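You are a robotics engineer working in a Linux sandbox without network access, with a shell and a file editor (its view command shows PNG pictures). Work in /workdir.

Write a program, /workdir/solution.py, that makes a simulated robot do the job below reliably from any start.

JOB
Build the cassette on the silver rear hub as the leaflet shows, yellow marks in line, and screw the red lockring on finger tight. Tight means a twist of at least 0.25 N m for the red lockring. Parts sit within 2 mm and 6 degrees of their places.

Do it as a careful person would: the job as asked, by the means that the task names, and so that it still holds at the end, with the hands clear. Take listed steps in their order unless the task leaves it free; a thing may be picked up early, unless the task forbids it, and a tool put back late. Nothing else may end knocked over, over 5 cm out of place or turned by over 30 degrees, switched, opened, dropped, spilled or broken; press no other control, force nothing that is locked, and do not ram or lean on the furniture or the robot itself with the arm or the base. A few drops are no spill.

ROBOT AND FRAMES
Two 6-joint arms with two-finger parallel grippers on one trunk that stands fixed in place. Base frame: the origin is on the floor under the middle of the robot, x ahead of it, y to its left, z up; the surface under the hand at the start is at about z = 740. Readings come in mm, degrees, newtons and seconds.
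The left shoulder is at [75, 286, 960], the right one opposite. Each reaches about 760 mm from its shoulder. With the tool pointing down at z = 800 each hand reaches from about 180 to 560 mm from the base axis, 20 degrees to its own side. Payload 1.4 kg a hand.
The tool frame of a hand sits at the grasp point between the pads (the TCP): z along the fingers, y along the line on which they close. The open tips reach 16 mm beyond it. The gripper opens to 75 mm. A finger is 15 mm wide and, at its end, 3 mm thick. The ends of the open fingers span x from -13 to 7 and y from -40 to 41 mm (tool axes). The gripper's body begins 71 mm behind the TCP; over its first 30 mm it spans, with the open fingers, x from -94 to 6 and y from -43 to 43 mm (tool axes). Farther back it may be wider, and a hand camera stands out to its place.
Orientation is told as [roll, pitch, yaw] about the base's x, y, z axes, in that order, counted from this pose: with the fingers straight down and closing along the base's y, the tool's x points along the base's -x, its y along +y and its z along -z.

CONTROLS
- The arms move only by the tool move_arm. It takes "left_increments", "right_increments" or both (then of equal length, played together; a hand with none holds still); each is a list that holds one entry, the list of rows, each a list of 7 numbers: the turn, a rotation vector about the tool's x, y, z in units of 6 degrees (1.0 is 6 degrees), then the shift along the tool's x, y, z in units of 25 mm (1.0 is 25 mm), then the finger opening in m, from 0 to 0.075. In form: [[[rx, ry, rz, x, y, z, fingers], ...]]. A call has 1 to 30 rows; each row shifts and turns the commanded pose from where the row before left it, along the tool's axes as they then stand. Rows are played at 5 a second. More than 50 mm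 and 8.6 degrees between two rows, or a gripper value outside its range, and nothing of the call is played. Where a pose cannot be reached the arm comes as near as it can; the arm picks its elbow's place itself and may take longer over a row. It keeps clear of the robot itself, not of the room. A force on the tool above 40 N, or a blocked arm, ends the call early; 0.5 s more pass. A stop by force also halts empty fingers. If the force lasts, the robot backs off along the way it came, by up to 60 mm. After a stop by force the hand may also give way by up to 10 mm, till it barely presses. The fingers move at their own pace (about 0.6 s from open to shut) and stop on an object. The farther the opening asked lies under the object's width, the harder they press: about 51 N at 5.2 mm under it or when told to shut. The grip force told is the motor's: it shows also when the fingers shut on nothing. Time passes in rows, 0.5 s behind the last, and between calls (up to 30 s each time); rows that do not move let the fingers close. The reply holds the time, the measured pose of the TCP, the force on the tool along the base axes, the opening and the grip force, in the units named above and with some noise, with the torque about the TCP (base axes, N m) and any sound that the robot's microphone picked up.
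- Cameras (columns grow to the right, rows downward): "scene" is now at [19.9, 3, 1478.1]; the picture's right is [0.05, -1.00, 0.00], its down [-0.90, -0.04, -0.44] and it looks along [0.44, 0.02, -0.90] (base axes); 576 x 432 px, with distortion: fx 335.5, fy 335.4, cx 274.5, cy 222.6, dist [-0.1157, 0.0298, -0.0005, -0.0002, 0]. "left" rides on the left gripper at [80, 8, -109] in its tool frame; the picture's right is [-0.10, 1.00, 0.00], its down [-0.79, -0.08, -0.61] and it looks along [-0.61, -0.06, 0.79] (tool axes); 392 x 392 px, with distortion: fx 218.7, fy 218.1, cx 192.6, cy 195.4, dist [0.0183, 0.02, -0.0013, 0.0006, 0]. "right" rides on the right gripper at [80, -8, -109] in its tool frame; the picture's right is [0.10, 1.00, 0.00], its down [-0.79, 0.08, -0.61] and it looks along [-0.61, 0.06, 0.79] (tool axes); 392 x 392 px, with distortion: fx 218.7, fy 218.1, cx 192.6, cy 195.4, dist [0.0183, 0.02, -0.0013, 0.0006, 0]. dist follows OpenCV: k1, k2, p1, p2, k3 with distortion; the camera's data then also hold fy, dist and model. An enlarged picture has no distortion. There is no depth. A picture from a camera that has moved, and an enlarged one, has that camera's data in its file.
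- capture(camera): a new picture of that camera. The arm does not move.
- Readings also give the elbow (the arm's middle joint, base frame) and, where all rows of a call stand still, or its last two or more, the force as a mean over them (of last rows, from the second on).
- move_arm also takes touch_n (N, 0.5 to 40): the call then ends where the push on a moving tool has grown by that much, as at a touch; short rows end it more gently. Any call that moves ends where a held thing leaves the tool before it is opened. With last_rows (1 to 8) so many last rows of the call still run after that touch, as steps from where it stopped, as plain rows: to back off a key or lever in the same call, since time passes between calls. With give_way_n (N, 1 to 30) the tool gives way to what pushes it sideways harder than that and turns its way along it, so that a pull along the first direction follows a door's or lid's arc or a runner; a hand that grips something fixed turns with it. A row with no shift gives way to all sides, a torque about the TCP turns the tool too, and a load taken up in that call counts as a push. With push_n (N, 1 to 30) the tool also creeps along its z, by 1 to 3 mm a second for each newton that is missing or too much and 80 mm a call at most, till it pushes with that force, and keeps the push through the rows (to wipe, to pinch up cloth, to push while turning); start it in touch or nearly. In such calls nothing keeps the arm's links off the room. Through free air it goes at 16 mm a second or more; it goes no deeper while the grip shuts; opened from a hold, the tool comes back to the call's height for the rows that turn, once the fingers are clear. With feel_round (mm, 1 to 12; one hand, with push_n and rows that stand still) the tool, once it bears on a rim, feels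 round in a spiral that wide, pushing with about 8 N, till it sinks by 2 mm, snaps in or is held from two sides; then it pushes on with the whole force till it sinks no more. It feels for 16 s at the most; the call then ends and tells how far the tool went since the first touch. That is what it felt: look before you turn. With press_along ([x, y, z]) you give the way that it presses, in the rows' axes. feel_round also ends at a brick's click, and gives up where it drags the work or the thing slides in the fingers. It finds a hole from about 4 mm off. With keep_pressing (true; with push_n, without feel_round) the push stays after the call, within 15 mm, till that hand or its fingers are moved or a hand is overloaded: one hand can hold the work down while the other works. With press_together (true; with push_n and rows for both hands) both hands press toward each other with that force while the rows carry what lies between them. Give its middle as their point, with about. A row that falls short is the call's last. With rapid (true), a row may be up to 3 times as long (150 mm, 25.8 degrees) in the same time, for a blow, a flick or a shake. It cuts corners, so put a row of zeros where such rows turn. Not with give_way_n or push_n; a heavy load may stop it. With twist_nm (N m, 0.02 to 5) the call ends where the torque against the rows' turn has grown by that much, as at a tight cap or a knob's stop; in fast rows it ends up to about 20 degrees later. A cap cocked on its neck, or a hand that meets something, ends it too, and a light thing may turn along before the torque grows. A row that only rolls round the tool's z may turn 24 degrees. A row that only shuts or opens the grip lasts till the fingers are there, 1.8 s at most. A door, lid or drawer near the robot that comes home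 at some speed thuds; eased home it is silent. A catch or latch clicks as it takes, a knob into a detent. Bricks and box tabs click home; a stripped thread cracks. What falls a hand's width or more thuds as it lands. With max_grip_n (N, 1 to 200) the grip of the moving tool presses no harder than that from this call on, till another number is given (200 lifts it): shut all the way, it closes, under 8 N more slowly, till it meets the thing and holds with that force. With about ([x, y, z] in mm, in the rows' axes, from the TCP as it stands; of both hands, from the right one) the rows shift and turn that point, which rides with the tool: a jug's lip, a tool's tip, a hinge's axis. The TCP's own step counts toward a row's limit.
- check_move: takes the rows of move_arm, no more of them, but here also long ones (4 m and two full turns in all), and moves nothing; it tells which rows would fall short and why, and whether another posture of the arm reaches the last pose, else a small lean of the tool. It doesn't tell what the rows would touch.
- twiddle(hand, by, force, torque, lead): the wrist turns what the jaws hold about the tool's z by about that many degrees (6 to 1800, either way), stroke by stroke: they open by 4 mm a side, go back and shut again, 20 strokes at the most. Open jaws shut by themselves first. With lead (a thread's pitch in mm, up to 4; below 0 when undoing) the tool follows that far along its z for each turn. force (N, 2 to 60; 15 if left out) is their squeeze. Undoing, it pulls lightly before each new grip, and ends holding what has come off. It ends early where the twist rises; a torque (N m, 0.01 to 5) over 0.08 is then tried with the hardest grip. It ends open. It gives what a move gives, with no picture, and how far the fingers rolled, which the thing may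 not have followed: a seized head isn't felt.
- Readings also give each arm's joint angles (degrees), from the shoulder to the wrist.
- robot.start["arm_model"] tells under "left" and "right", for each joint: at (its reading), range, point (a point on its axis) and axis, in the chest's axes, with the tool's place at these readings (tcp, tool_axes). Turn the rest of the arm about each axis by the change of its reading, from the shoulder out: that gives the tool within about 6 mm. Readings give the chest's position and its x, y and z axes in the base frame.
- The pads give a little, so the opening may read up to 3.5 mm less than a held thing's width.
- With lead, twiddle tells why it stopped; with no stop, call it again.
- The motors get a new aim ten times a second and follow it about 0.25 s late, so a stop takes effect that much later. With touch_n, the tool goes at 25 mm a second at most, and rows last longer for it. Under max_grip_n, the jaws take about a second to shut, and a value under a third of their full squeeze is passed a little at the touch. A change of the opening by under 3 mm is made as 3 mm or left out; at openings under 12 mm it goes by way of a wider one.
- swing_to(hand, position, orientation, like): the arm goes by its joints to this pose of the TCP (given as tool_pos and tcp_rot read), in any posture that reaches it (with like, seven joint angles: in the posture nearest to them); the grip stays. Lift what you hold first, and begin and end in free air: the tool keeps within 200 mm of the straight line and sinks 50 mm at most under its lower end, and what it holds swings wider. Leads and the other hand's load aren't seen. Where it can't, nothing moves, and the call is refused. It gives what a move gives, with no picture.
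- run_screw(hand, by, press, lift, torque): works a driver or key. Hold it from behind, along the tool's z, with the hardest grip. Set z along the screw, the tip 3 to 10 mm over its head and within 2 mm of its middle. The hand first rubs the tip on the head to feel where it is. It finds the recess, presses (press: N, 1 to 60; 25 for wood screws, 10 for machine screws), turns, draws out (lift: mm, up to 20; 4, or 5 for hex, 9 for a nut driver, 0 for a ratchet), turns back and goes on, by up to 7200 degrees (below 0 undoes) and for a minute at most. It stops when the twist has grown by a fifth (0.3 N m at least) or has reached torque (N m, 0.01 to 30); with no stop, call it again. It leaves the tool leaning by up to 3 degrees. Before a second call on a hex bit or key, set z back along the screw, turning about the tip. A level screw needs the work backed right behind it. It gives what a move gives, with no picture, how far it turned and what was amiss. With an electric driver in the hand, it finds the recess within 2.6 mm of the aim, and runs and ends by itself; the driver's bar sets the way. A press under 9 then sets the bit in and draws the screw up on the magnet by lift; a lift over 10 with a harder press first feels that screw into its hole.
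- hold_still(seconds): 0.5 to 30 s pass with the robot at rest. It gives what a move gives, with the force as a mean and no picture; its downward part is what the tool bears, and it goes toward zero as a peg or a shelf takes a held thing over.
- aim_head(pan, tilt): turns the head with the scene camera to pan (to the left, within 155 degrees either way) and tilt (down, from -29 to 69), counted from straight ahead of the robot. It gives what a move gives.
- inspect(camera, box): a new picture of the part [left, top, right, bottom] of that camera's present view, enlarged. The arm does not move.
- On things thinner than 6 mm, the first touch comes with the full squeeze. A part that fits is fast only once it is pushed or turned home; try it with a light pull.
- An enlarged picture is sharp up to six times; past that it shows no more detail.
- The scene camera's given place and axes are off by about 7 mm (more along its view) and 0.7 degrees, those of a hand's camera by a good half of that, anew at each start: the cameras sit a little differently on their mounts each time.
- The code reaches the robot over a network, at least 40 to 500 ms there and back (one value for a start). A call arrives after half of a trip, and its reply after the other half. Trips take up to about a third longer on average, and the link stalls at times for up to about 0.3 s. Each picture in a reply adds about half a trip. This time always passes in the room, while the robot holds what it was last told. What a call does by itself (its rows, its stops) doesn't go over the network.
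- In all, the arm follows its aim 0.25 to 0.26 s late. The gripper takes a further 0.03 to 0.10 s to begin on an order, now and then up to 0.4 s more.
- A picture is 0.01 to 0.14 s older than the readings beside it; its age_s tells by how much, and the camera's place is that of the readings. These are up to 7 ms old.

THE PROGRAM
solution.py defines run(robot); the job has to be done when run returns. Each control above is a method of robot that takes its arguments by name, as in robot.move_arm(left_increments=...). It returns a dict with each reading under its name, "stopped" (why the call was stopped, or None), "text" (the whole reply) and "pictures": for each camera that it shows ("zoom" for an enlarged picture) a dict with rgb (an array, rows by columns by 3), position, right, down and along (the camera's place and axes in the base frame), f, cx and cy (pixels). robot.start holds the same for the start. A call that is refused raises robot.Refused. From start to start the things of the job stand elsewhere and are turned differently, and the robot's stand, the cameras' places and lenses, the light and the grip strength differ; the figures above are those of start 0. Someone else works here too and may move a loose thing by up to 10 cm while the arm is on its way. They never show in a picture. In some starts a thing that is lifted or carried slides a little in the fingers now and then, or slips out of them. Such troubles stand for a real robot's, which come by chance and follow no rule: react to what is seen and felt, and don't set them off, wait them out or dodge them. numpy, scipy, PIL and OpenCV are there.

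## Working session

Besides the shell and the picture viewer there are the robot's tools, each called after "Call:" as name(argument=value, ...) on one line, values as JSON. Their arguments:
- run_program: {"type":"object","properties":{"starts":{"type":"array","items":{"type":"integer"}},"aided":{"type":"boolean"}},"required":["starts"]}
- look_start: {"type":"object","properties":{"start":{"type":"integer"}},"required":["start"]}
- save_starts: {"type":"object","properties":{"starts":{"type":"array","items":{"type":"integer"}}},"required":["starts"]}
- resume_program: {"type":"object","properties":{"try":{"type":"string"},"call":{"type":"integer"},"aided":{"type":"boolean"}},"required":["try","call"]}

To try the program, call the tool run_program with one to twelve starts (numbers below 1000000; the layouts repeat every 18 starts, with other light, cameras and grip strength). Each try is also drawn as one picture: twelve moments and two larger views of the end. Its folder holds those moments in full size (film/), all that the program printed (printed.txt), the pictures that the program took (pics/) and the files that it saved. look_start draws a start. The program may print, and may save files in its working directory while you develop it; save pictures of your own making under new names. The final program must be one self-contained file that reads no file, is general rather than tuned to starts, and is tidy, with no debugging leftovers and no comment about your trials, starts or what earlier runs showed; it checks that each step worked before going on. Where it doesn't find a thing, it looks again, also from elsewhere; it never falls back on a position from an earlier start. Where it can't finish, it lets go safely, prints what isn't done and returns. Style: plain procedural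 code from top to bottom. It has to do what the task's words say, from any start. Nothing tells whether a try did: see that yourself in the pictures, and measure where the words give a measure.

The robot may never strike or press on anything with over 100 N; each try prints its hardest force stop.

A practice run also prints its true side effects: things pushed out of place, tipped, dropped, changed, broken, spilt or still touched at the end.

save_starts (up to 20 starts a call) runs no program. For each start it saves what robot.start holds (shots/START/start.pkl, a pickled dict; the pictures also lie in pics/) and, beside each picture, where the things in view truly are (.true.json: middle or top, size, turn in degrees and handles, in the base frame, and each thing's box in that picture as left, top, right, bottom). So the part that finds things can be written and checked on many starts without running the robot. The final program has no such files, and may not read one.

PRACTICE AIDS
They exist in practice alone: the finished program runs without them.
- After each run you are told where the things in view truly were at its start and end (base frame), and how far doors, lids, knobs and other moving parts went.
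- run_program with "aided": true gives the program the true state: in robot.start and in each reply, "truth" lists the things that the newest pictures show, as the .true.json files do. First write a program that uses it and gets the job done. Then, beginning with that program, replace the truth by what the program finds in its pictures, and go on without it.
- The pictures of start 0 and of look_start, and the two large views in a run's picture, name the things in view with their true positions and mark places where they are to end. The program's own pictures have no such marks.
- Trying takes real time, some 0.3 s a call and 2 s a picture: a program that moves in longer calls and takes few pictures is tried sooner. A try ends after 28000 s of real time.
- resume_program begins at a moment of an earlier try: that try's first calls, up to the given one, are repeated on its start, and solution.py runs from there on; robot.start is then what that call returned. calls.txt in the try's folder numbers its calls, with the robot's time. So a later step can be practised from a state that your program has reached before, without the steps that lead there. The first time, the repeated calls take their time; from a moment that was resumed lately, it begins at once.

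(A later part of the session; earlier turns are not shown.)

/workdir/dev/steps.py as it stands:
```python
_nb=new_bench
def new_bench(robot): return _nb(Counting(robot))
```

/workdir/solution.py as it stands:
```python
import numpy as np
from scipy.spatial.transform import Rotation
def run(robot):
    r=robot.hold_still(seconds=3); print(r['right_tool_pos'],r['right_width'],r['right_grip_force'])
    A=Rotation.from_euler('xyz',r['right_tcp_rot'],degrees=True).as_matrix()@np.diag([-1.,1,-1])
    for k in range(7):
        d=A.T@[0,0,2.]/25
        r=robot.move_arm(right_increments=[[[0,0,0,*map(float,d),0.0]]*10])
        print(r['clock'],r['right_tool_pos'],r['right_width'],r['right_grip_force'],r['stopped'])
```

```bash
cd /workdir; ls dev dev/src; cat dev/mk.sh; wc -l dev/src/*
```

```text
dev:
around.sh
base.py
dv.py
e1.py
e10.py
e11.py
e12.py
e2.py
e3.py
e4.py
e5.py
e6.py
e7.py
e8.py
e9.py
e_askew.py
e_drop.py
ed.py
fake.py
fallen.pkl
full.py
harness.py
kin.py
lint.py
log.sh
mc.py
mc2.py
mcbase.py
meas.py
mk.sh
mont.py
mot0.py
pairs.py
plans.py
plot.py
res.py
show.py
src
src_v1
src_v2
src_v3
src_v4
src_v5
src_v6
stat.py
steps.py
t1.py
t10.py
t11.py
t12.py
t13.py
t14.py
t15.py
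t16.py
t17.py
t18.py
t19.py
t2.py
t20.py
t21.py
t22.py
t23.py
t24.py
t25.py
t26.py
t27.py
t28.py
t29.py
t3.py
t30.py
t31.py
t32.py
t4.py
t5.py
t6.py
t7.py
t8.py
t9.py
vis0.py
x1.py
x2.py

dev/src:
10_geom.py
20_vision.py
30_shapes.py
40_arms.py
50_looking.py
60_travel.py
70_grasps.py
80_picking.py
82_fallen.py
85_placing.py
88_lockring.py
90_job.py
#!/bin/bash
# mk.sh experiment.py [run:checkpoint:stop ...]
cd /workdir; for f in dev/src/*.py; do cat $f; echo; echo; done > solution.py; cat dev/harness.py dev/steps.py $1 >> solution.py
shift; echo "STATES=[]" >> solution.py
for a in "$@"; do IFS=: read r c s <<< "$a"; echo "STATES.append(('$(cat runs/$r/cp_$c.txt)',(${s:-99},${c#*_})))" >> solution.py; grep "CHECKPOINT $c " runs/$r/log.txt | sed "s/^/$r /"; done; python3 -m py_compile solution.py
   100 dev/src/10_geom.py
   186 dev/src/20_vision.py
   204 dev/src/30_shapes.py
   216 dev/src/40_arms.py
   282 dev/src/50_looking.py
   117 dev/src/60_travel.py
   184 dev/src/70_grasps.py
   135 dev/src/80_picking.py
   174 dev/src/82_fallen.py
   261 dev/src/85_placing.py
   105 dev/src/88_lockring.py
   142 dev/src/90_job.py
  2106 total
```

```bash
cd /workdir; cat dev/src/10_geom.py dev/src/20_vision.py
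```

```text
from contextlib import suppress
from functools import cache
from itertools import product
from types import SimpleNamespace

import cv2
import numpy as np
from scipy.signal import fftconvolve
from scipy.spatial.transform import Rotation

# ---------------------------------------------------------------- geometry
# Lengths are in mm and angles in degrees. A pose is a pair (position, axes).

UP = np.array([0.0, 0.0, 1.0])
HAND_DOWN = np.diag([-1.0, 1.0, -1.0])
SIDE = {"left": 1, "right": -1}
OTHER = {"left": "right", "right": "left"}


class Trouble(Exception):
    """A step that could not be completed."""


def turn(vector):
    return Rotation.from_rotvec(np.asarray(vector, float), degrees=True).as_matrix()


def turn_vector(axes):
    return Rotation.from_matrix(axes).as_rotvec(degrees=True)


def about(axis, angle):
    c, s = np.cos(np.radians(angle)), np.sin(np.radians(angle))
    i, j = {"x": (1, 2), "y": (2, 0), "z": (0, 1)}[axis]
    axes = np.eye(3)
    axes[i, i], axes[i, j], axes[j, i], axes[j, j] = c, -s, s, c
    return axes


def norm(vector):
    return float(np.linalg.norm(vector))


def unit(vector):
    return vector / np.linalg.norm(vector, axis=-1, keepdims=True)


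def wrap(angle):
    return (angle + 180) % 360 - 180


def bearing(vector):
    return float(np.degrees(np.arctan2(vector[1], vector[0])))


def polar(radius, angle, z=0.0):
    angle = np.radians(angle)
    return np.stack(np.broadcast_arrays(radius * np.cos(angle), radius * np.sin(angle), z), -1).astype(float)


def compose(a, b):
    return a[0] + a[1] @ b[0], a[1] @ b[1]


def inverse(a):
    return -a[1].T @ a[0], a[1].T


def relative(a, b):
    """Pose b in the frame of pose a."""
    return compose(inverse(a), b)


def difference(a, b):
    """The shift and the turn that lead from pose b to pose a."""
    return np.r_[a[0] - b[0], turn_vector(a[1] @ b[1].T)]


def shifted(pose, shift):
    return pose[0] + shift, pose[1]


def between(a, b, share):
    return a[0] + (b[0] - a[0]) * share, turn(turn_vector(b[1] @ a[1].T) * share) @ a[1]


def levelling(axes):
    """The least rotation that stands the z of these axes upright."""
    axis = np.cross(axes[:, 2], UP)
    return turn(axis / max(norm(axis), 1e-9) * tilt_of(axes))


def tilt_of(axes):
    return float(np.degrees(np.arccos(np.clip(axes[2, 2], -1, 1))))


def heading(axes):
    return bearing((levelling(axes) @ axes)[:, 0])


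# ---------------------------------------------------------------- fitting outlines to pictures
# A view is a picture with its camera's pose (columns: right, down, along).
# An outline is a function of the eye's place in a thing's own frame. It gives rows of
# edge point (3), edge direction (3), weight (1) for the edges that can be seen from there.


def camera_pose(picture):
    axes = np.column_stack([picture["right"], picture["down"], picture["along"]])
    return np.array(picture["position"], float), Rotation.from_matrix(axes).as_matrix()


def make_view(picture, pose):
    return {"pose": pose, "f": np.array([picture["f"], picture.get("fy", picture["f"])]),
            "centre": np.array([picture["cx"], picture["cy"]]), "dist": picture.get("dist"),
            "image": np.asarray(picture["rgb"], np.float32), "hidden": None}


def project(view, points):
    local = (points - view["pose"][0]) @ view["pose"][1]
    flat = local[..., :2] / np.maximum(local[..., 2:], 1.0)
    if view["dist"] is not None:
        r2 = np.minimum((flat ** 2).sum(-1, keepdims=True), 2.0)
        flat = flat * (1 + view["dist"][0] * r2 + view["dist"][1] * r2 ** 2)
    return flat * view["f"] + view["centre"]


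def in_picture(view, pixels, margin):
    size = np.array(view["image"].shape[1::-1]) - 1
    return ((pixels >= margin) & (pixels <= size - margin)).all(-1)


def sample(image, pixels):
    pixels = pixels.astype(np.float32)
    return cv2.remap(image, pixels[..., 0], pixels[..., 1], cv2.INTER_LINEAR, borderMode=cv2.BORDER_REPLICATE)


def colours(view, pose, points):
    """The colours seen at points that are given in the frame of pose."""
    pixels = project(view, points @ pose[1].T + pose[0])
    return sample(view["image"], pixels.reshape(-1, pixels.shape[-2], 2)).reshape(*points.shape[:-1], 3)


def projected_edges(view, outline, pose):
    """World points, pixels, image normals and weights of the outline's edges within the picture."""
    edges = outline((view["pose"][0] - pose[0]) @ pose[1])
    points = edges[:, :3] @ pose[1].T + pose[0]
    pixels = project(view, points)
    along = project(view, points + 0.01 * edges[:, 3:6] @ pose[1].T) - pixels
    normals = unit(along[:, ::-1] * [1, -1] + 1e-12)
    keep = in_picture(view, pixels, 3) & (edges[:, 6] > 0)
    if view["hidden"]:
        keep &= ~view["hidden"](points)
    return points[keep], pixels[keep], normals[keep], edges[keep, 6]


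def nearest_edges(view, pixels, normals, reach):
    """Distance along each normal to the clearest edge nearby, and how sure that edge is (0 to 1)."""
    steps = np.arange(-reach - 2.5, reach + 2.6, 0.5)
    line = pixels[:, None] + steps[:, None] * normals[:, None]
    side = normals[:, None, ::-1] * [1, -1]
    profile = sum(sample(view["image"], line + k * side) for k in (-1, 0, 1)) / 3
    kernel = np.arange(-4, 5) * np.exp(-0.5 * (np.arange(-4, 5) / 1.6) ** 2)
    slope = cv2.filter2D(profile, -1, (kernel / (kernel @ np.arange(-2, 2.1, 0.5)))[None])
    slope = np.linalg.norm(slope, axis=2) / np.sqrt(1.0 + profile.mean(2) / 40)
    left, middle, right = slope[:, 3:-5], slope[:, 4:-4], slope[:, 5:-3]
    peaks = np.where((middle >= left) & (middle > right), middle, 0)
    best = (np.sqrt(peaks) * np.exp(-0.5 * (steps[4:-4] / reach) ** 2)).argmax(1)
    rows = np.arange(len(best))
    a, b, c = left[rows, best], middle[rows, best], right[rows, best]
    offset = steps[4:-4][best] + 0.25 * np.clip((a - c) / np.minimum(a - 2 * b + c, -1e-6), -2, 2)
    return offset, np.clip((peaks[rows, best] - 1.2) / 3.0, 0, 1)


def refine(views, outline, pose, slack, reaches=(6, 4, 2.5, 1.5), anchor=None):
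    """Fit a pose to the edges in the views. Slack is how far it may lie from anchor, along
    and about the anchor's axes. Gives the pose and the share of the outline that was matched."""
    anchor = anchor or pose
    frame = np.kron(np.eye(2), anchor[1].T)
    stiffness = frame.T @ np.diag(1.0 / np.asarray(slack, float) ** 2) @ frame
    share = 0.0
    for reach in reaches:
        blocks = []
        for view in views:
            points, pixels, normals, weights = projected_edges(view, outline, pose)
            if len(points) < 8:
                continue
            offsets, sure = nearest_edges(view, pixels, normals, reach)
            pull = np.column_stack([((project(view, points + step) - pixels) * normals).sum(1) * 100
                                    for step in np.eye(3) * 0.01])
            blocks.append(np.column_stack([pull, np.radians(np.cross(points - pose[0], pull)), offsets, sure, weights]))
        if not blocks:
            return pose, 0.0
        blocks = np.vstack(blocks)
        slopes, offsets, sure, weights = blocks[:, :6], blocks[:, 6], blocks[:, 7], blocks[:, 8]
        away = difference(pose, anchor)
        step = np.zeros(6)
        for spread in np.geomspace(reach, max(reach / 5, 0.35), 6):
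            trust = sure * weights / (1 + ((offsets - slopes @ step) / spread) ** 2) ** 1.5
            weighted = slopes.T * trust / (1 + spread) ** 2
            step = np.linalg.solve(weighted @ slopes + stiffness, weighted @ offsets - stiffness @ away)
        pose = pose[0] + step[:3], turn(step[3:]) @ pose[1]
        share = float((weights * sure * (np.abs(offsets - slopes @ step) < 0.8)).sum() / weights.sum())
    return pose, share


def edge_maps(view):
    """Half-size maps of edge strength for twelve edge directions."""
    if "edge maps" not in view:
        image = cv2.GaussianBlur(view["image"], (0, 0), 1.0)
        scale = 8 * np.sqrt(1.0 + image.mean(2, keepdims=True) / 40)
        dx, dy = cv2.Sobel(image, -1, 1, 0) / scale, cv2.Sobel(image, -1, 0, 1) / scale
        xx, xy, yy = (dx * dx).sum(2), (dx * dy).sum(2), (dy * dy).sum(2)
        total = xx + yy + 1e-6
        maps = []
        for c, s, _ in polar(1, np.arange(0, 180, 15)):
            part = (c * c * xx + 2 * c * s * xy + s * s * yy) / total
            strength = (part ** 4 * total / (total + 6.0)).astype(np.float32)
            maps.append(cv2.GaussianBlur(strength, (0, 0), 1.2)[::2, ::2])
        view["edge maps"] = np.array(maps)
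    return view["edge maps"]


def direction_bins(normals):
    return np.round(np.arctan2(normals[:, 1], normals[:, 0]) / np.radians(15)).astype(int) % 12


def search(view, outline, guesses, span, keep=4):
    """Slide each guessed pose across the line of sight by up to span; give the best few."""
    eye = view["pose"][0]
    depth = (guesses[0][0] - eye) @ view["pose"][1][:, 2]
    reach = int(span * view["f"][0] / depth / 2) + 1
    maps = np.pad(edge_maps(view), ((0, 0), (reach, reach), (reach, reach)))
    found = []
    for pose in guesses:
        _, pixels, normals, weights = projected_edges(view, outline, pose)
        if len(pixels) < 8:
            continue
        picks = np.linspace(0, len(pixels) - 1, min(len(pixels), 200)).astype(int)
        bins, cells = direction_bins(normals), np.round(pixels / 2).astype(int)
        score = sum(weights[i] * maps[bins[i], cells[i, 1]:cells[i, 1] + 2 * reach + 1,
                                      cells[i, 0]:cells[i, 0] + 2 * reach + 1] for i in picks)
        row, column = np.unravel_index(score.argmax(), score.shape)
        sight = (pose[0] - eye) @ view["pose"][1]
        moved = sight + np.r_[2 * (np.array([column, row]) - reach) * sight[2] / view["f"], 0]
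        swing = turn(view["pose"][1] @ np.degrees(np.cross(unit(sight), unit(moved))))
        found.append((score.max() / weights[picks].sum(), (eye + view["pose"][1] @ moved, swing @ pose[1])))
    return [pose for _, pose in sorted(found, key=lambda item: -item[0])[:keep]]


def triangulate(views, outline, pose, eye, span):
    """Slide the pose along the line of sight from eye to where all the views agree best."""
    shifts = np.arange(-span, span + 0.1, 0.3)[:, None] * unit(pose[0] - eye)
    score = np.zeros(len(shifts))
    for view in views:
        points, _, normals, weights = projected_edges(view, outline, pose)
        maps = edge_maps(view)
        cells = np.round(project(view, points + shifts[:, None]) / 2).astype(int).clip(0, np.array(maps.shape[:0:-1]) - 1)
        score += maps[direction_bins(normals), cells[..., 1], cells[..., 0]] @ weights
    return shifted(pose, shifts[score.argmax()])


def guesses_round(view, pose, depth, tilt, spin):
    """Poses spread along the line of sight, tipped toward the eye, and spun about their z."""
    sight = unit(pose[0] - view["pose"][0])
    across = unit(np.cross(sight, pose[1][:, 2]))

    def spread(span, step):
        count = int(np.ceil(span / step - 0.5))
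        return np.arange(-count, count + 1) * step

    distance = norm(pose[0] - view["pose"][0])
    return [(pose[0] + d * sight, turn(t * across) @ turn(r * sight) @ pose[1] @ about("z", s))
            for d in spread(depth, 0.03 * distance) for t in spread(tilt, 2.5)
            for r in spread(tilt, 4.0) for s in spread(spin, 3.5)]


def locate(views, outline, pose, slack, span, depth=0.0, tilt=0.0, spin=0.0):
    """Search for the outline near pose in each view, then fit it to all of them."""
    starts = [pose]
    for view in views:
        found = search(view, outline, guesses_round(view, pose, depth, tilt, spin), span)
        starts += [triangulate(views, outline, start, view["pose"][0], 1.5 * span) if views[1:] else start for start in found]
    fits = [refine(views, outline, start, slack, (6, 4, 4, 2.5, 1.5), pose) for start in starts]
    return max(fits, key=lambda fit: fit[1])
```

```bash
cd /workdir; cat dev/src/30_shapes.py dev/src/40_arms.py
```

```text
# ---------------------------------------------------------------- the shapes of the things
# A part's frame lies in the middle of its top face, with z up and x toward its yellow mark.
# The hub's frame lies in the middle of the freehub's top rim, with x toward its yellow stripe.

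SPROCKETS = (28, 24, 21, 19, 17, 15, 13, 11)
LIGHTENING_HOLES = {28: (38.25, 3.8), 24: (34.25, 3.9), 21: (31.2, 3.25), 19: (29.18, 2.1)}
LEAFLET_ORDER = [28] + [kind for teeth in SPROCKETS[1:-1] for kind in ("spacer", teeth)] + [11, "lockring"]
FREEHUB_LENGTH = 33.35
AXLE_HEIGHT = 8.2
RIBS = [(22.5, 7.3)] + [(middle, 9.8) for middle in range(60, 301, 40)] + [(337.5, 7.3)]


def name_of(kind):
    return f"{kind}-tooth sprocket" if kind in SPROCKETS else kind


def pitch_radius(teeth):
    return 6.35 / np.sin(np.pi / teeth)


def radius_of(kind):
    return {"spacer": 21.5, "lockring": 20.0}.get(kind) or pitch_radius(kind) + 2


def height_of(kind):
    return {"spacer": 2.85, "lockring": 10.0, 11: 4.8}.get(kind, 1.8)


def rim_height_of(kind):
    return {"spacer": 3.0, "lockring": 4.5}.get(kind, 1.8)


def stack_top(stack):
    """The height in the hub's frame that these parts reach on it."""
    return sum(height_of(kind) for kind in stack) - FREEHUB_LENGTH


def stack_levels(stack):
    return [(kind, stack_top(stack[:count + 1])) for count, kind in enumerate(stack)]


def segment(a, b, count, weight=1.0):
    a, b = np.asarray(a, float), np.asarray(b, float)
    points = a + (b - a) * (np.arange(count)[:, None] + 0.5) / count
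    return np.column_stack([points, np.tile(unit(b - a), (count, 1)), np.full(count, weight)])


def arc(radius, z, count, weight=1.0, middle=0.0, half=180.0, centre=(0, 0, 0)):
    angles = middle + half * ((np.arange(count) + 0.5) * 2 / count - 1)
    return np.column_stack([polar(radius, angles, z) + centre, polar(1, angles + 90), np.full(count, weight)])


def behind_cylinder(points, eye, radius, top, bottom):
    """Which points are hidden from the eye by an upright cylinder round the z axis."""
    sight = eye - points
    rise = np.where(np.abs(sight[:, 2]) < 1e-6, 1e-6, sight[:, 2])
    ends = np.sort([(bottom - points[:, 2]) / rise, (top - points[:, 2]) / rise], axis=0).clip(0, 1)
    closest = -(points[:, :2] * sight[:, :2]).sum(1) / ((sight[:, :2] ** 2).sum(1) + 1e-9)
    nearest = points[:, :2] + sight[:, :2] * closest.clip(ends[0], ends[1])[:, None]
    return (ends[1] - ends[0] > 1e-3) & (np.linalg.norm(nearest, axis=1) < radius)


def without(edges, hidden):
    return np.column_stack([edges[:, :6], edges[:, 6] * ~hidden])


@cache
def sprocket_outline(teeth):
    pitch, backward = 360 / teeth, [1, 1, 1, -1, -1, -1, 1]
    angles = 90 + pitch * (0.5 + np.arange(teeth)[:, None] + [-0.305, -0.075, 0.075, 0.305, 0.5])
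    corners = polar(pitch_radius(teeth) - 2.8 / teeth + np.array([-2.43, 3.02, 3.02, -2.43, -3.63]), angles)
    if teeth == 11:
        corners[:, [0, 3]] += 0.25 * (corners[:, [1, 2]] - corners[:, [0, 3]])
    rim = [segment(tooth[a], tooth[a + 1], count) for tooth in corners for a, count in ((0, 3), (1, 1), (2, 3))]
    if teeth > 11:
        rim += [segment(tooth[3], tooth[4], 1) for tooth in corners]
        rim += [segment(tooth[4], after[0], 1) for tooth, after in zip(corners, np.roll(corners, -1, 0))]
    count = sum(len(rows) for rows in rim)
    if teeth in LIGHTENING_HOLES:
        circle, radius = LIGHTENING_HOLES[teeth]
        rim += [arc(radius, 0, 8, centre=polar(circle, angle)) * backward for angle in range(15, 360, 30)]
    bore = [arc(16.2, 0, 2, 1.0, angle, 7) for angle in range(0, 360, 40)]
    bore += [arc(17.66, 0, 2, 1.0, angle, 7) for angle, _ in RIBS]
    rim = np.vstack(rim + [np.vstack(bore) * backward])
    outward = np.cross(rim[:, 3:6], UP)

    def outline(eye):
        facing = ((eye - rim[:, :3]) * outward).sum(1) > 0
        under = rim[:count][facing[:count]] - [0, 0, 1.8, 0, 0, 0, 0.4]
        return np.vstack([np.column_stack([rim[:, :6], np.where(facing, 0.5, 1.0)]), under])

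    return outline


def ring_outline(outer, inner, thickness, depth):
    def outline(eye):
        near = bearing(eye)
        side = 1.0 if norm(eye[:2]) > 0.45 * eye[2] else 0.0
        return np.vstack([arc(outer, 0, 36, 1.0, near + 180, 90), arc(outer, 0, 36, 0.5, near, 90),
                          arc(outer, -thickness, 30, side, near, 75), arc(inner, 0, 30, 1.0, near, 90),
                          arc(inner, 0, 30, 0.5, near + 180, 90), arc(inner, -depth, 16, 0.5 * side, near + 180, 45)])

    return outline


def part_outline(kind):
    if kind == "spacer":
        return ring_outline(21.45, 17.6, 2.1, 2.2)
    if kind == "lockring":
        return ring_outline(19.68, 11.58, 4.4, 5.2)
    return sprocket_outline(kind)


def on_hub_outline(kind, height):
    """A part's outline without what the hub hides when the part's top face is at this height on it."""
    part = part_outline(kind)

    def outline(eye):
        edges = part(eye)
        hidden = behind_cylinder(edges[:, :3], eye, 18.2, -height, -height - FREEHUB_LENGTH)
        return without(edges, hidden | behind_cylinder(edges[:, :3], eye, 5.5, AXLE_HEIGHT - height, -height - 20))

    return outline


def hub_outline(stack):
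    """The hub with these parts on it."""
    top = np.vstack([arc(4.06, 8.18, 20), arc(7.52, 2.26, 24), arc(14.58, 0, 40, 0.7), arc(15.47, 0, 40)]
                    + [arc(17.3, -0.9, 3, 1.0, middle, 0.8 * half) for middle, half in RIBS])
    stripe = np.vstack([segment(polar(15.47, a, 0), polar(15.47, a, -15.15), 6) for a in (-13.2, 13.2)]
                       + [arc(15.47, -15.15, 5, 1.0, 0, 11)])
    flange = np.vstack([arc(29, -38, 60), arc(20.47, -33.6, 40)]
                       + [arc(1.1, -38, 5, 0.7, centre=polar(24.93, a)) for a in np.arange(16) * 22.5])
    sprockets = [(kind, level) for kind, level in stack_levels(stack) if kind in SPROCKETS]
    solids = [(4.9, 7.5, 0), (15.3, -0.2, -FREEHUB_LENGTH), (20.0, -33.8, -38)]
    solids += [(radius_of(kind) - 4, level - 0.4, level - 1.4) for kind, level in sprockets]
    solids += [(21.0, level - 0.2, level - 2.6) for kind, level in stack_levels(stack)[-2:] if kind == "spacer"]
    solids += [(20.0, level + 1, level - 10) for kind, level in stack_levels(stack) if kind == "lockring"]

    def outline(eye):
        edges = [top, arc(4.85, 7.44, 10, 0.5, bearing(eye) + 180, 70)] + [stripe] * (abs(bearing(eye)) < 40)
        edges = [] if "lockring" in stack else edges
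        lower = [] if stack else [flange]
        for kind, level in sprockets:
            rows = sprocket_outline(kind)(eye - level * UP) + [0, 0, level, 0, 0, 0, 0]
            near = rows[:, :2] @ unit(eye[:2]) > -5
            rows[:, 6] *= np.where(near, 0.7, 0.3)
            lower.append(rows if kind == sprockets[-1][0] else rows[near & (np.hypot(*rows[:, :2].T) > radius_of(kind) - 7)][::2])
        lower = np.vstack(lower)
        edges = np.vstack(edges + [lower[~behind_cylinder(lower[:, :3], eye, 17.5, 0, -FREEHUB_LENGTH)]])
        for solid in solids:
            edges = edges[~behind_cylinder(edges[:, :3], eye, *solid)]
        return edges

    return outline


def hidden_by_hand(tool, width, eye):
    """A test for the points that the fingers or the gripper's body hide from the eye."""
    eye = (eye - tool[0]) @ tool[1]

    def hidden(points):
        points = (points - tool[0]) @ tool[1]

        def crossing(axis, level):
            share = (level - points[:, axis]) / (eye[axis] - points[:, axis] + 1e-9)
            return (points + (eye - points) * np.where((share > -0.01) & (share < 1), share, 1e6)[:, None]).T

        x, y, _ = crossing(2, -62)
        found = (x > -94) & (x < 10) & (np.abs(y) < 46)
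        for side, (beyond, tip) in product((1, -1), ((0, 17), (3, 17), (8, -12), (15, -28))):
            x, _, z = crossing(1, side * (width / 2 + beyond))
            found |= (z < tip) & (z > -65) & (x < 8) & (x > 0.9 * (z - 16) - 6)
        return found

    return hidden


def hidden_by_part(kind, pose, eye):
    """A test for the points that a part hides from the eye."""
    eye = (eye - pose[0]) @ pose[1]

    def hidden(points):
        points = (points - pose[0]) @ pose[1]
        found = np.zeros(len(points), bool)
        for level in (0.5, -height_of(kind)):
            share = (level - points[:, 2]) / (eye[2] - points[:, 2])
            radius = np.linalg.norm((points + (eye - points) * share[:, None])[:, :2], axis=1)
            found |= (share > 0) & (radius < radius_of(kind) + 1) & (radius > (11 if kind == "lockring" else 16))
        return found

    return hidden


def finger_outline(eye):
    """The edges of the open fingers that the hand's own camera sees, in the tool's frame."""
    edges = []
    for side in (1, -1):
        ends = [((7, 40.33, 14.5), (7, 45.04, -12), 12, 1), ((7, 45.04, -12), (7, 52.3, -28), 12, 1),
                ((4.5, 37.5, 15.7), (-3.4, 37.5, 15.7), 6, 1), ((-4.4, 37.5, 15.7), (-23, 37.5, -6), 14, 1),
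                ((7, 38.9, 15.6), (7, 39.3, 15.6), 2, 3)]
        edges += [segment(np.multiply(a, (1, side, 1)), np.multiply(b, (1, side, 1)), count, weight)
                  for a, b, count, weight in ends]
    return np.vstack(edges)
# ---------------------------------------------------------------- the arms' geometry

JOINT_RANGE = np.array([[-148, 173], [-88, 118], [2, 175], [-88, 88], [2, 178], [-118, 118]], float)
UPPER_ARM, FOREARM, FOREARM_CRANK, WRIST_LINK = 264.0, 252.24, 13.761, 74.0
WRIST_TO_TCP = np.array([166.3, 0.0, -44.0])
WRIST_TO_TOOL = about("y", 90)
FULL_OPENING = 75.0
BODY, ARM, WRIST, UNLADEN = slice(12, None), slice(42, None), slice(50, 51), slice(51)
DECK_CORNER = np.array([165.0, 430.0, 853.0])
JOINT_FRICTION = np.array([0.35, -0.7, 0.4, 0.5, 0.45, 0.4])


def shoulder_of(side):
    return np.array([60.0, 300.0 * side, 960.0])


def arm_at(side, joints):
    """The tool's pose at these joint angles, and the places of the elbow and the two wrist joints."""
    axes = about("z", -side * joints[0])
    shoulder = shoulder_of(side) + axes @ [20, 0, 0]
    axes = axes @ about("y", joints[1])
    elbow = shoulder + axes @ [0, 0, UPPER_ARM]
    axes = axes @ about("y", joints[2] - 90)
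    pitch_joint = elbow + axes @ [245, 0, 60]
    axes = axes @ about("y", joints[3])
    wrist = pitch_joint + axes @ [WRIST_LINK, 0, 0]
    axes = axes @ about("z", side * (joints[4] - 90)) @ about("x", -side * joints[5])
    return (wrist + axes @ WRIST_TO_TCP, axes @ WRIST_TO_TOOL), (elbow, pitch_joint, wrist)


def pose_at(side, joints):
    return arm_at(side, joints)[0]


def joints_for(side, pose):
    """The joint angles for a pose of the tool; beyond its reach, those of the stretched arm."""
    axes = pose[1] @ WRIST_TO_TOOL.T
    wrist = pose[0] - axes @ WRIST_TO_TCP - shoulder_of(side)
    axes = about("z", -bearing(wrist)) @ axes
    pitch = np.arctan2(-axes[2, 0], axes[0, 0])
    yaw = np.degrees(np.arcsin(np.clip(axes[1, 0], -1, 1)))
    roll = np.degrees(np.arctan2(-axes[1, 2], axes[1, 1]))
    out = norm(wrist[:2]) - 20 - WRIST_LINK * np.cos(pitch)
    rise = wrist[2] + WRIST_LINK * np.sin(pitch)
    bend = np.arccos(np.clip((out ** 2 + rise ** 2 - UPPER_ARM ** 2 - FOREARM ** 2) / (2 * UPPER_ARM * FOREARM), -1, 1))
    lift = np.degrees(np.arctan2(out, rise) - np.arctan2(FOREARM * np.sin(bend), UPPER_ARM + FOREARM * np.cos(bend)))
    elbow = np.degrees(bend) + FOREARM_CRANK
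    return np.array([-side * bearing(wrist), lift, elbow, wrap(np.degrees(pitch) - lift - elbow + 90),
                     90 + side * yaw, -side * roll])


def room_of(joints):
    """How far a posture is from the joints' limits, the stretched arm, a wrist over the shoulder and the robot's deck."""
    lift, forearm, pitch = np.radians(np.cumsum(joints[1:4]) - [0, FOREARM_CRANK, 0])
    out = UPPER_ARM * np.sin(lift) + FOREARM * np.sin(forearm) + WRIST_LINK * np.sin(pitch)
    room = min((joints - JOINT_RANGE[:, 0]).min(), (JOINT_RANGE[:, 1] - joints).min(), (joints[2] - 30) / 1.5, (out - 80) / 3)
    return room if room < 0 else min(room, (gap_to_deck(balls_at(1, joints, 40.0)) - 8) / 1.5)


def leaning(azimuth, lean):
    """Tool axes with the fingers leaning from straight down toward azimuth, closing level."""
    return about("z", azimuth) @ about("y", -lean) @ HAND_DOWN


@cache
def hand_balls(side, opening):
    """Balls (middle and radius, in the tool's frame) that stand for the fingers, the gripper and its camera."""
    balls = [(x, s * (opening / 2 + y), z, y) for s in (1, -1)
             for x, z, y in ((5, 14, 2), (-3, 14, 2), (3, -10, 4), (-22, -10, 4), (-2, -35, 9), (-40, -35, 9))]
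    balls += [(x, y, z, 3) for x in (-91, -68, -44, -20, 3) for y in (-40, 0, 40) for z in (-65, -98)]
    balls += [(-44, 0, z, 32) for z in (-120, -160)] + [(86, 9 * side, -118, 22), (35, 0, -115, 22)]
    return np.array(balls, float)


def balls_at(side, joints, opening):
    (place, axes), (elbow, pitch_joint, wrist) = arm_at(side, joints)
    balls = hand_balls(side, opening)
    links = [elbow + (pitch_joint - elbow) * f for f in (0.25, 0.5, 0.75, 1.0)] + [wrist]
    return np.vstack([np.column_stack([balls[:, :3] @ axes.T + place, balls[:, 3]]),
                      np.column_stack([links, [42, 42, 45, 50, 42]])])


def arm_balls(hand, joints, opening):
    return balls_at(hand.side, joints + hand.offsets, opening) + [*hand.base, 0]


def gap_to_posts(balls, posts):
    """The least gap between balls and upright posts, given as rows of x, y, top and radius."""
    beside = np.linalg.norm(balls[:, None, :2] - posts[:, :2], axis=2) - posts[:, 3]
    above = balls[:, None, 2] - posts[:, 2]
    gap = np.where((beside > 0) & (above > 0), np.hypot(beside, above), np.maximum(beside, above))
    return float((gap - balls[:, 3:]).min())


def gap_to_deck(balls):
    """The least gap between balls and the deck that the robot's arms stand on."""
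    beyond = np.column_stack([balls[:, 0], np.abs(balls[:, 1]), balls[:, 2]]) - DECK_CORNER
    return float((np.linalg.norm(beyond.clip(0), axis=1) + beyond.max(1).clip(None, 0) - balls[:, 3]).min())


def gap_between(balls, others):
    return float((np.linalg.norm(balls[:, None, :3] - others[:, :3], axis=2) - balls[:, 3:] - others[:, 3]).min())


def gap_to_sight(balls, eye, target):
    """The least gap between balls and the line of sight from eye to target."""
    way = unit(target - eye)
    along = ((balls[:, :3] - eye) @ way).clip(0, norm(target - eye))
    return float((np.linalg.norm(balls[:, :3] - eye - along[:, None] * way, axis=1) - balls[:, 3]).min())


# ---------------------------------------------------------------- moving a hand
# True poses are those in the scene camera's frame. A hand keeps the pose it was last told (aim), the pose
# it reads, and how its true pose differs from that just now (shift, twist). From all its sightings it
# learns how far its joints are off their readings (offsets) and its shoulder off its place (base).

SIGHTING_NOISE = np.array([2, 2, 2, 0.6, 0.6, 0.6])
LIKELY_ERRORS = np.array([0.7, 0.8, 1.3, 2.5, 2.5, 2.5, 9, 9, 7])


def new_hand(name):
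    return SimpleNamespace(name=name, side=SIDE[name], aim=None, read=None, opening=FULL_OPENING, width=FULL_OPENING,
                           shift=np.zeros(3), twist=np.eye(3), sightings={}, offsets=np.zeros(6), base=np.zeros(3),
                           mount=None, held=None)


def note_readings(bench, reply):
    for hand in bench.hands.values():
        if hand.name + "_tool_pos" in reply:
            axes = Rotation.from_euler("xyz", reply[hand.name + "_tcp_rot"], degrees=True).as_matrix() @ HAND_DOWN
            hand.read = np.array(reply[hand.name + "_tool_pos"], float), axes
            hand.width = reply[hand.name + "_width"]
            hand.force = np.array(reply.get(hand.name + "_mean force", reply[hand.name + "_wrist_force"]), float)  # note
            hand.torque = np.array(reply[hand.name + "_torque"], float)  # note
    return reply


def true_pose(hand):
    return hand.read[0] + hand.shift, hand.twist @ hand.read[1]


def reading_for(hand, pose):
    return pose[0] - hand.shift, hand.twist.T @ pose[1]


def posture_for(hand, pose):
    """The joint readings at which the hand has this true pose."""
    return joints_for(hand.side, shifted(pose, -hand.base)) - hand.offsets


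def pose_of(hand, joints):
    """The hand's true pose at these joint readings."""
    return shifted(pose_at(hand.side, joints + hand.offsets), hand.base)


def set_true_pose(hand, pose):
    hand.shift, hand.twist = pose[0] - hand.read[0], pose[1] @ hand.read[1].T


def learn_true_pose(hand, pose):
    set_true_pose(hand, pose)
    joints = joints_for(hand.side, hand.read)
    slopes = [difference(pose_at(hand.side, joints + step), pose_at(hand.side, joints)) * 100 for step in np.eye(6) / 100]
    equations = np.column_stack([*slopes, np.eye(6, 3), difference(pose, hand.read)]) / SIGHTING_NOISE[:, None]
    hand.sightings[tuple(joints // 30)] = equations
    rows = np.vstack([*hand.sightings.values(), np.eye(9, 10) / LIKELY_ERRORS[:, None]])
    hand.offsets, hand.base = np.split(np.linalg.lstsq(rows[:, :9], rows[:, 9], rcond=None)[0], [6])


def line(start, end, step=25.0, swing=5.0):
    """Poses along the straight way from start to end, one for each row."""
    count = max(1, int(np.ceil(max(norm(end[0] - start[0]) / step, norm(turn_vector(end[1] @ start[1].T)) / swing))))
    return [between(start, end, share) for share in np.arange(1, count + 1) / count]


def play(bench, hand, aims, opening=None, rest=0, **limits):
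    """Lead the hand through these aims, one in each row, with one opening or one for each of them.
    Tells whether the twist limit ended the move; any other early stop is trouble."""
    openings = np.broadcast_to(hand.opening if opening is None else opening, max(len(aims), 1))
    steps = [(aim, width) for start, end, width in zip([hand.aim] + aims, aims, openings)
             for aim in line(start, end, 48, 8.4)]
    steps += [(aims[-1] if aims else hand.aim, openings[-1])] * rest
    for first in range(0, len(steps), 30):
        rows = []
        for aim, hand.opening in steps[first:first + 30]:
            shift, rotation = relative(hand.aim, aim)
            rows.append([float(v) for v in (*turn_vector(rotation) / 6, *shift / 25, hand.opening / 1000)])
            hand.aim = aim
        reply = note_readings(bench, bench.robot.move_arm(**{hand.name + "_increments": [rows]}, **limits))
        if reply["stopped"] or "out of reach" in reply["text"]:
            hand.aim = hand.read
            if "torque grew" in str(reply["stopped"]):
                return True
            raise Trouble(f"the {hand.name} arm was {reply['stopped'] or 'short of its aim'}")
    return False


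def glide(bench, hand, pose):
    """Move the hand straight to a true pose nearby."""
    play(bench, hand, line(hand.aim, reading_for(hand, pose), 10), rest=1)


def trembling(hand, aims, strengths):
    """The same aims with a tremble of the joints on them, about as large as friction lets them trail."""
    postures = [joints_for(hand.side, aim) + JOINT_FRICTION * strength * (-1) ** row
                for row, (aim, strength) in enumerate(zip(aims, np.broadcast_to(strengths, len(aims))))]
    return [pose_at(hand.side, joints.clip(*JOINT_RANGE.T)) for joints in postures]


def settle(bench, hand, pose, trust=0.5):
    """Move to a true pose and shake the joints' friction out there. The reading then tells where the aim lies."""
    way = line(hand.aim, reading_for(hand, pose), 8, 3)
    aims = trembling(hand, way + way[-1:] * 13, np.r_[np.full(len(way) - 1, 1.8), np.linspace(1.8, 0.5, 14)])
    play(bench, hand, aims + way[-1:])
    note("settled", difference(hand.read, hand.aim))
    hand.aim = between(hand.aim, hand.read, trust)
```

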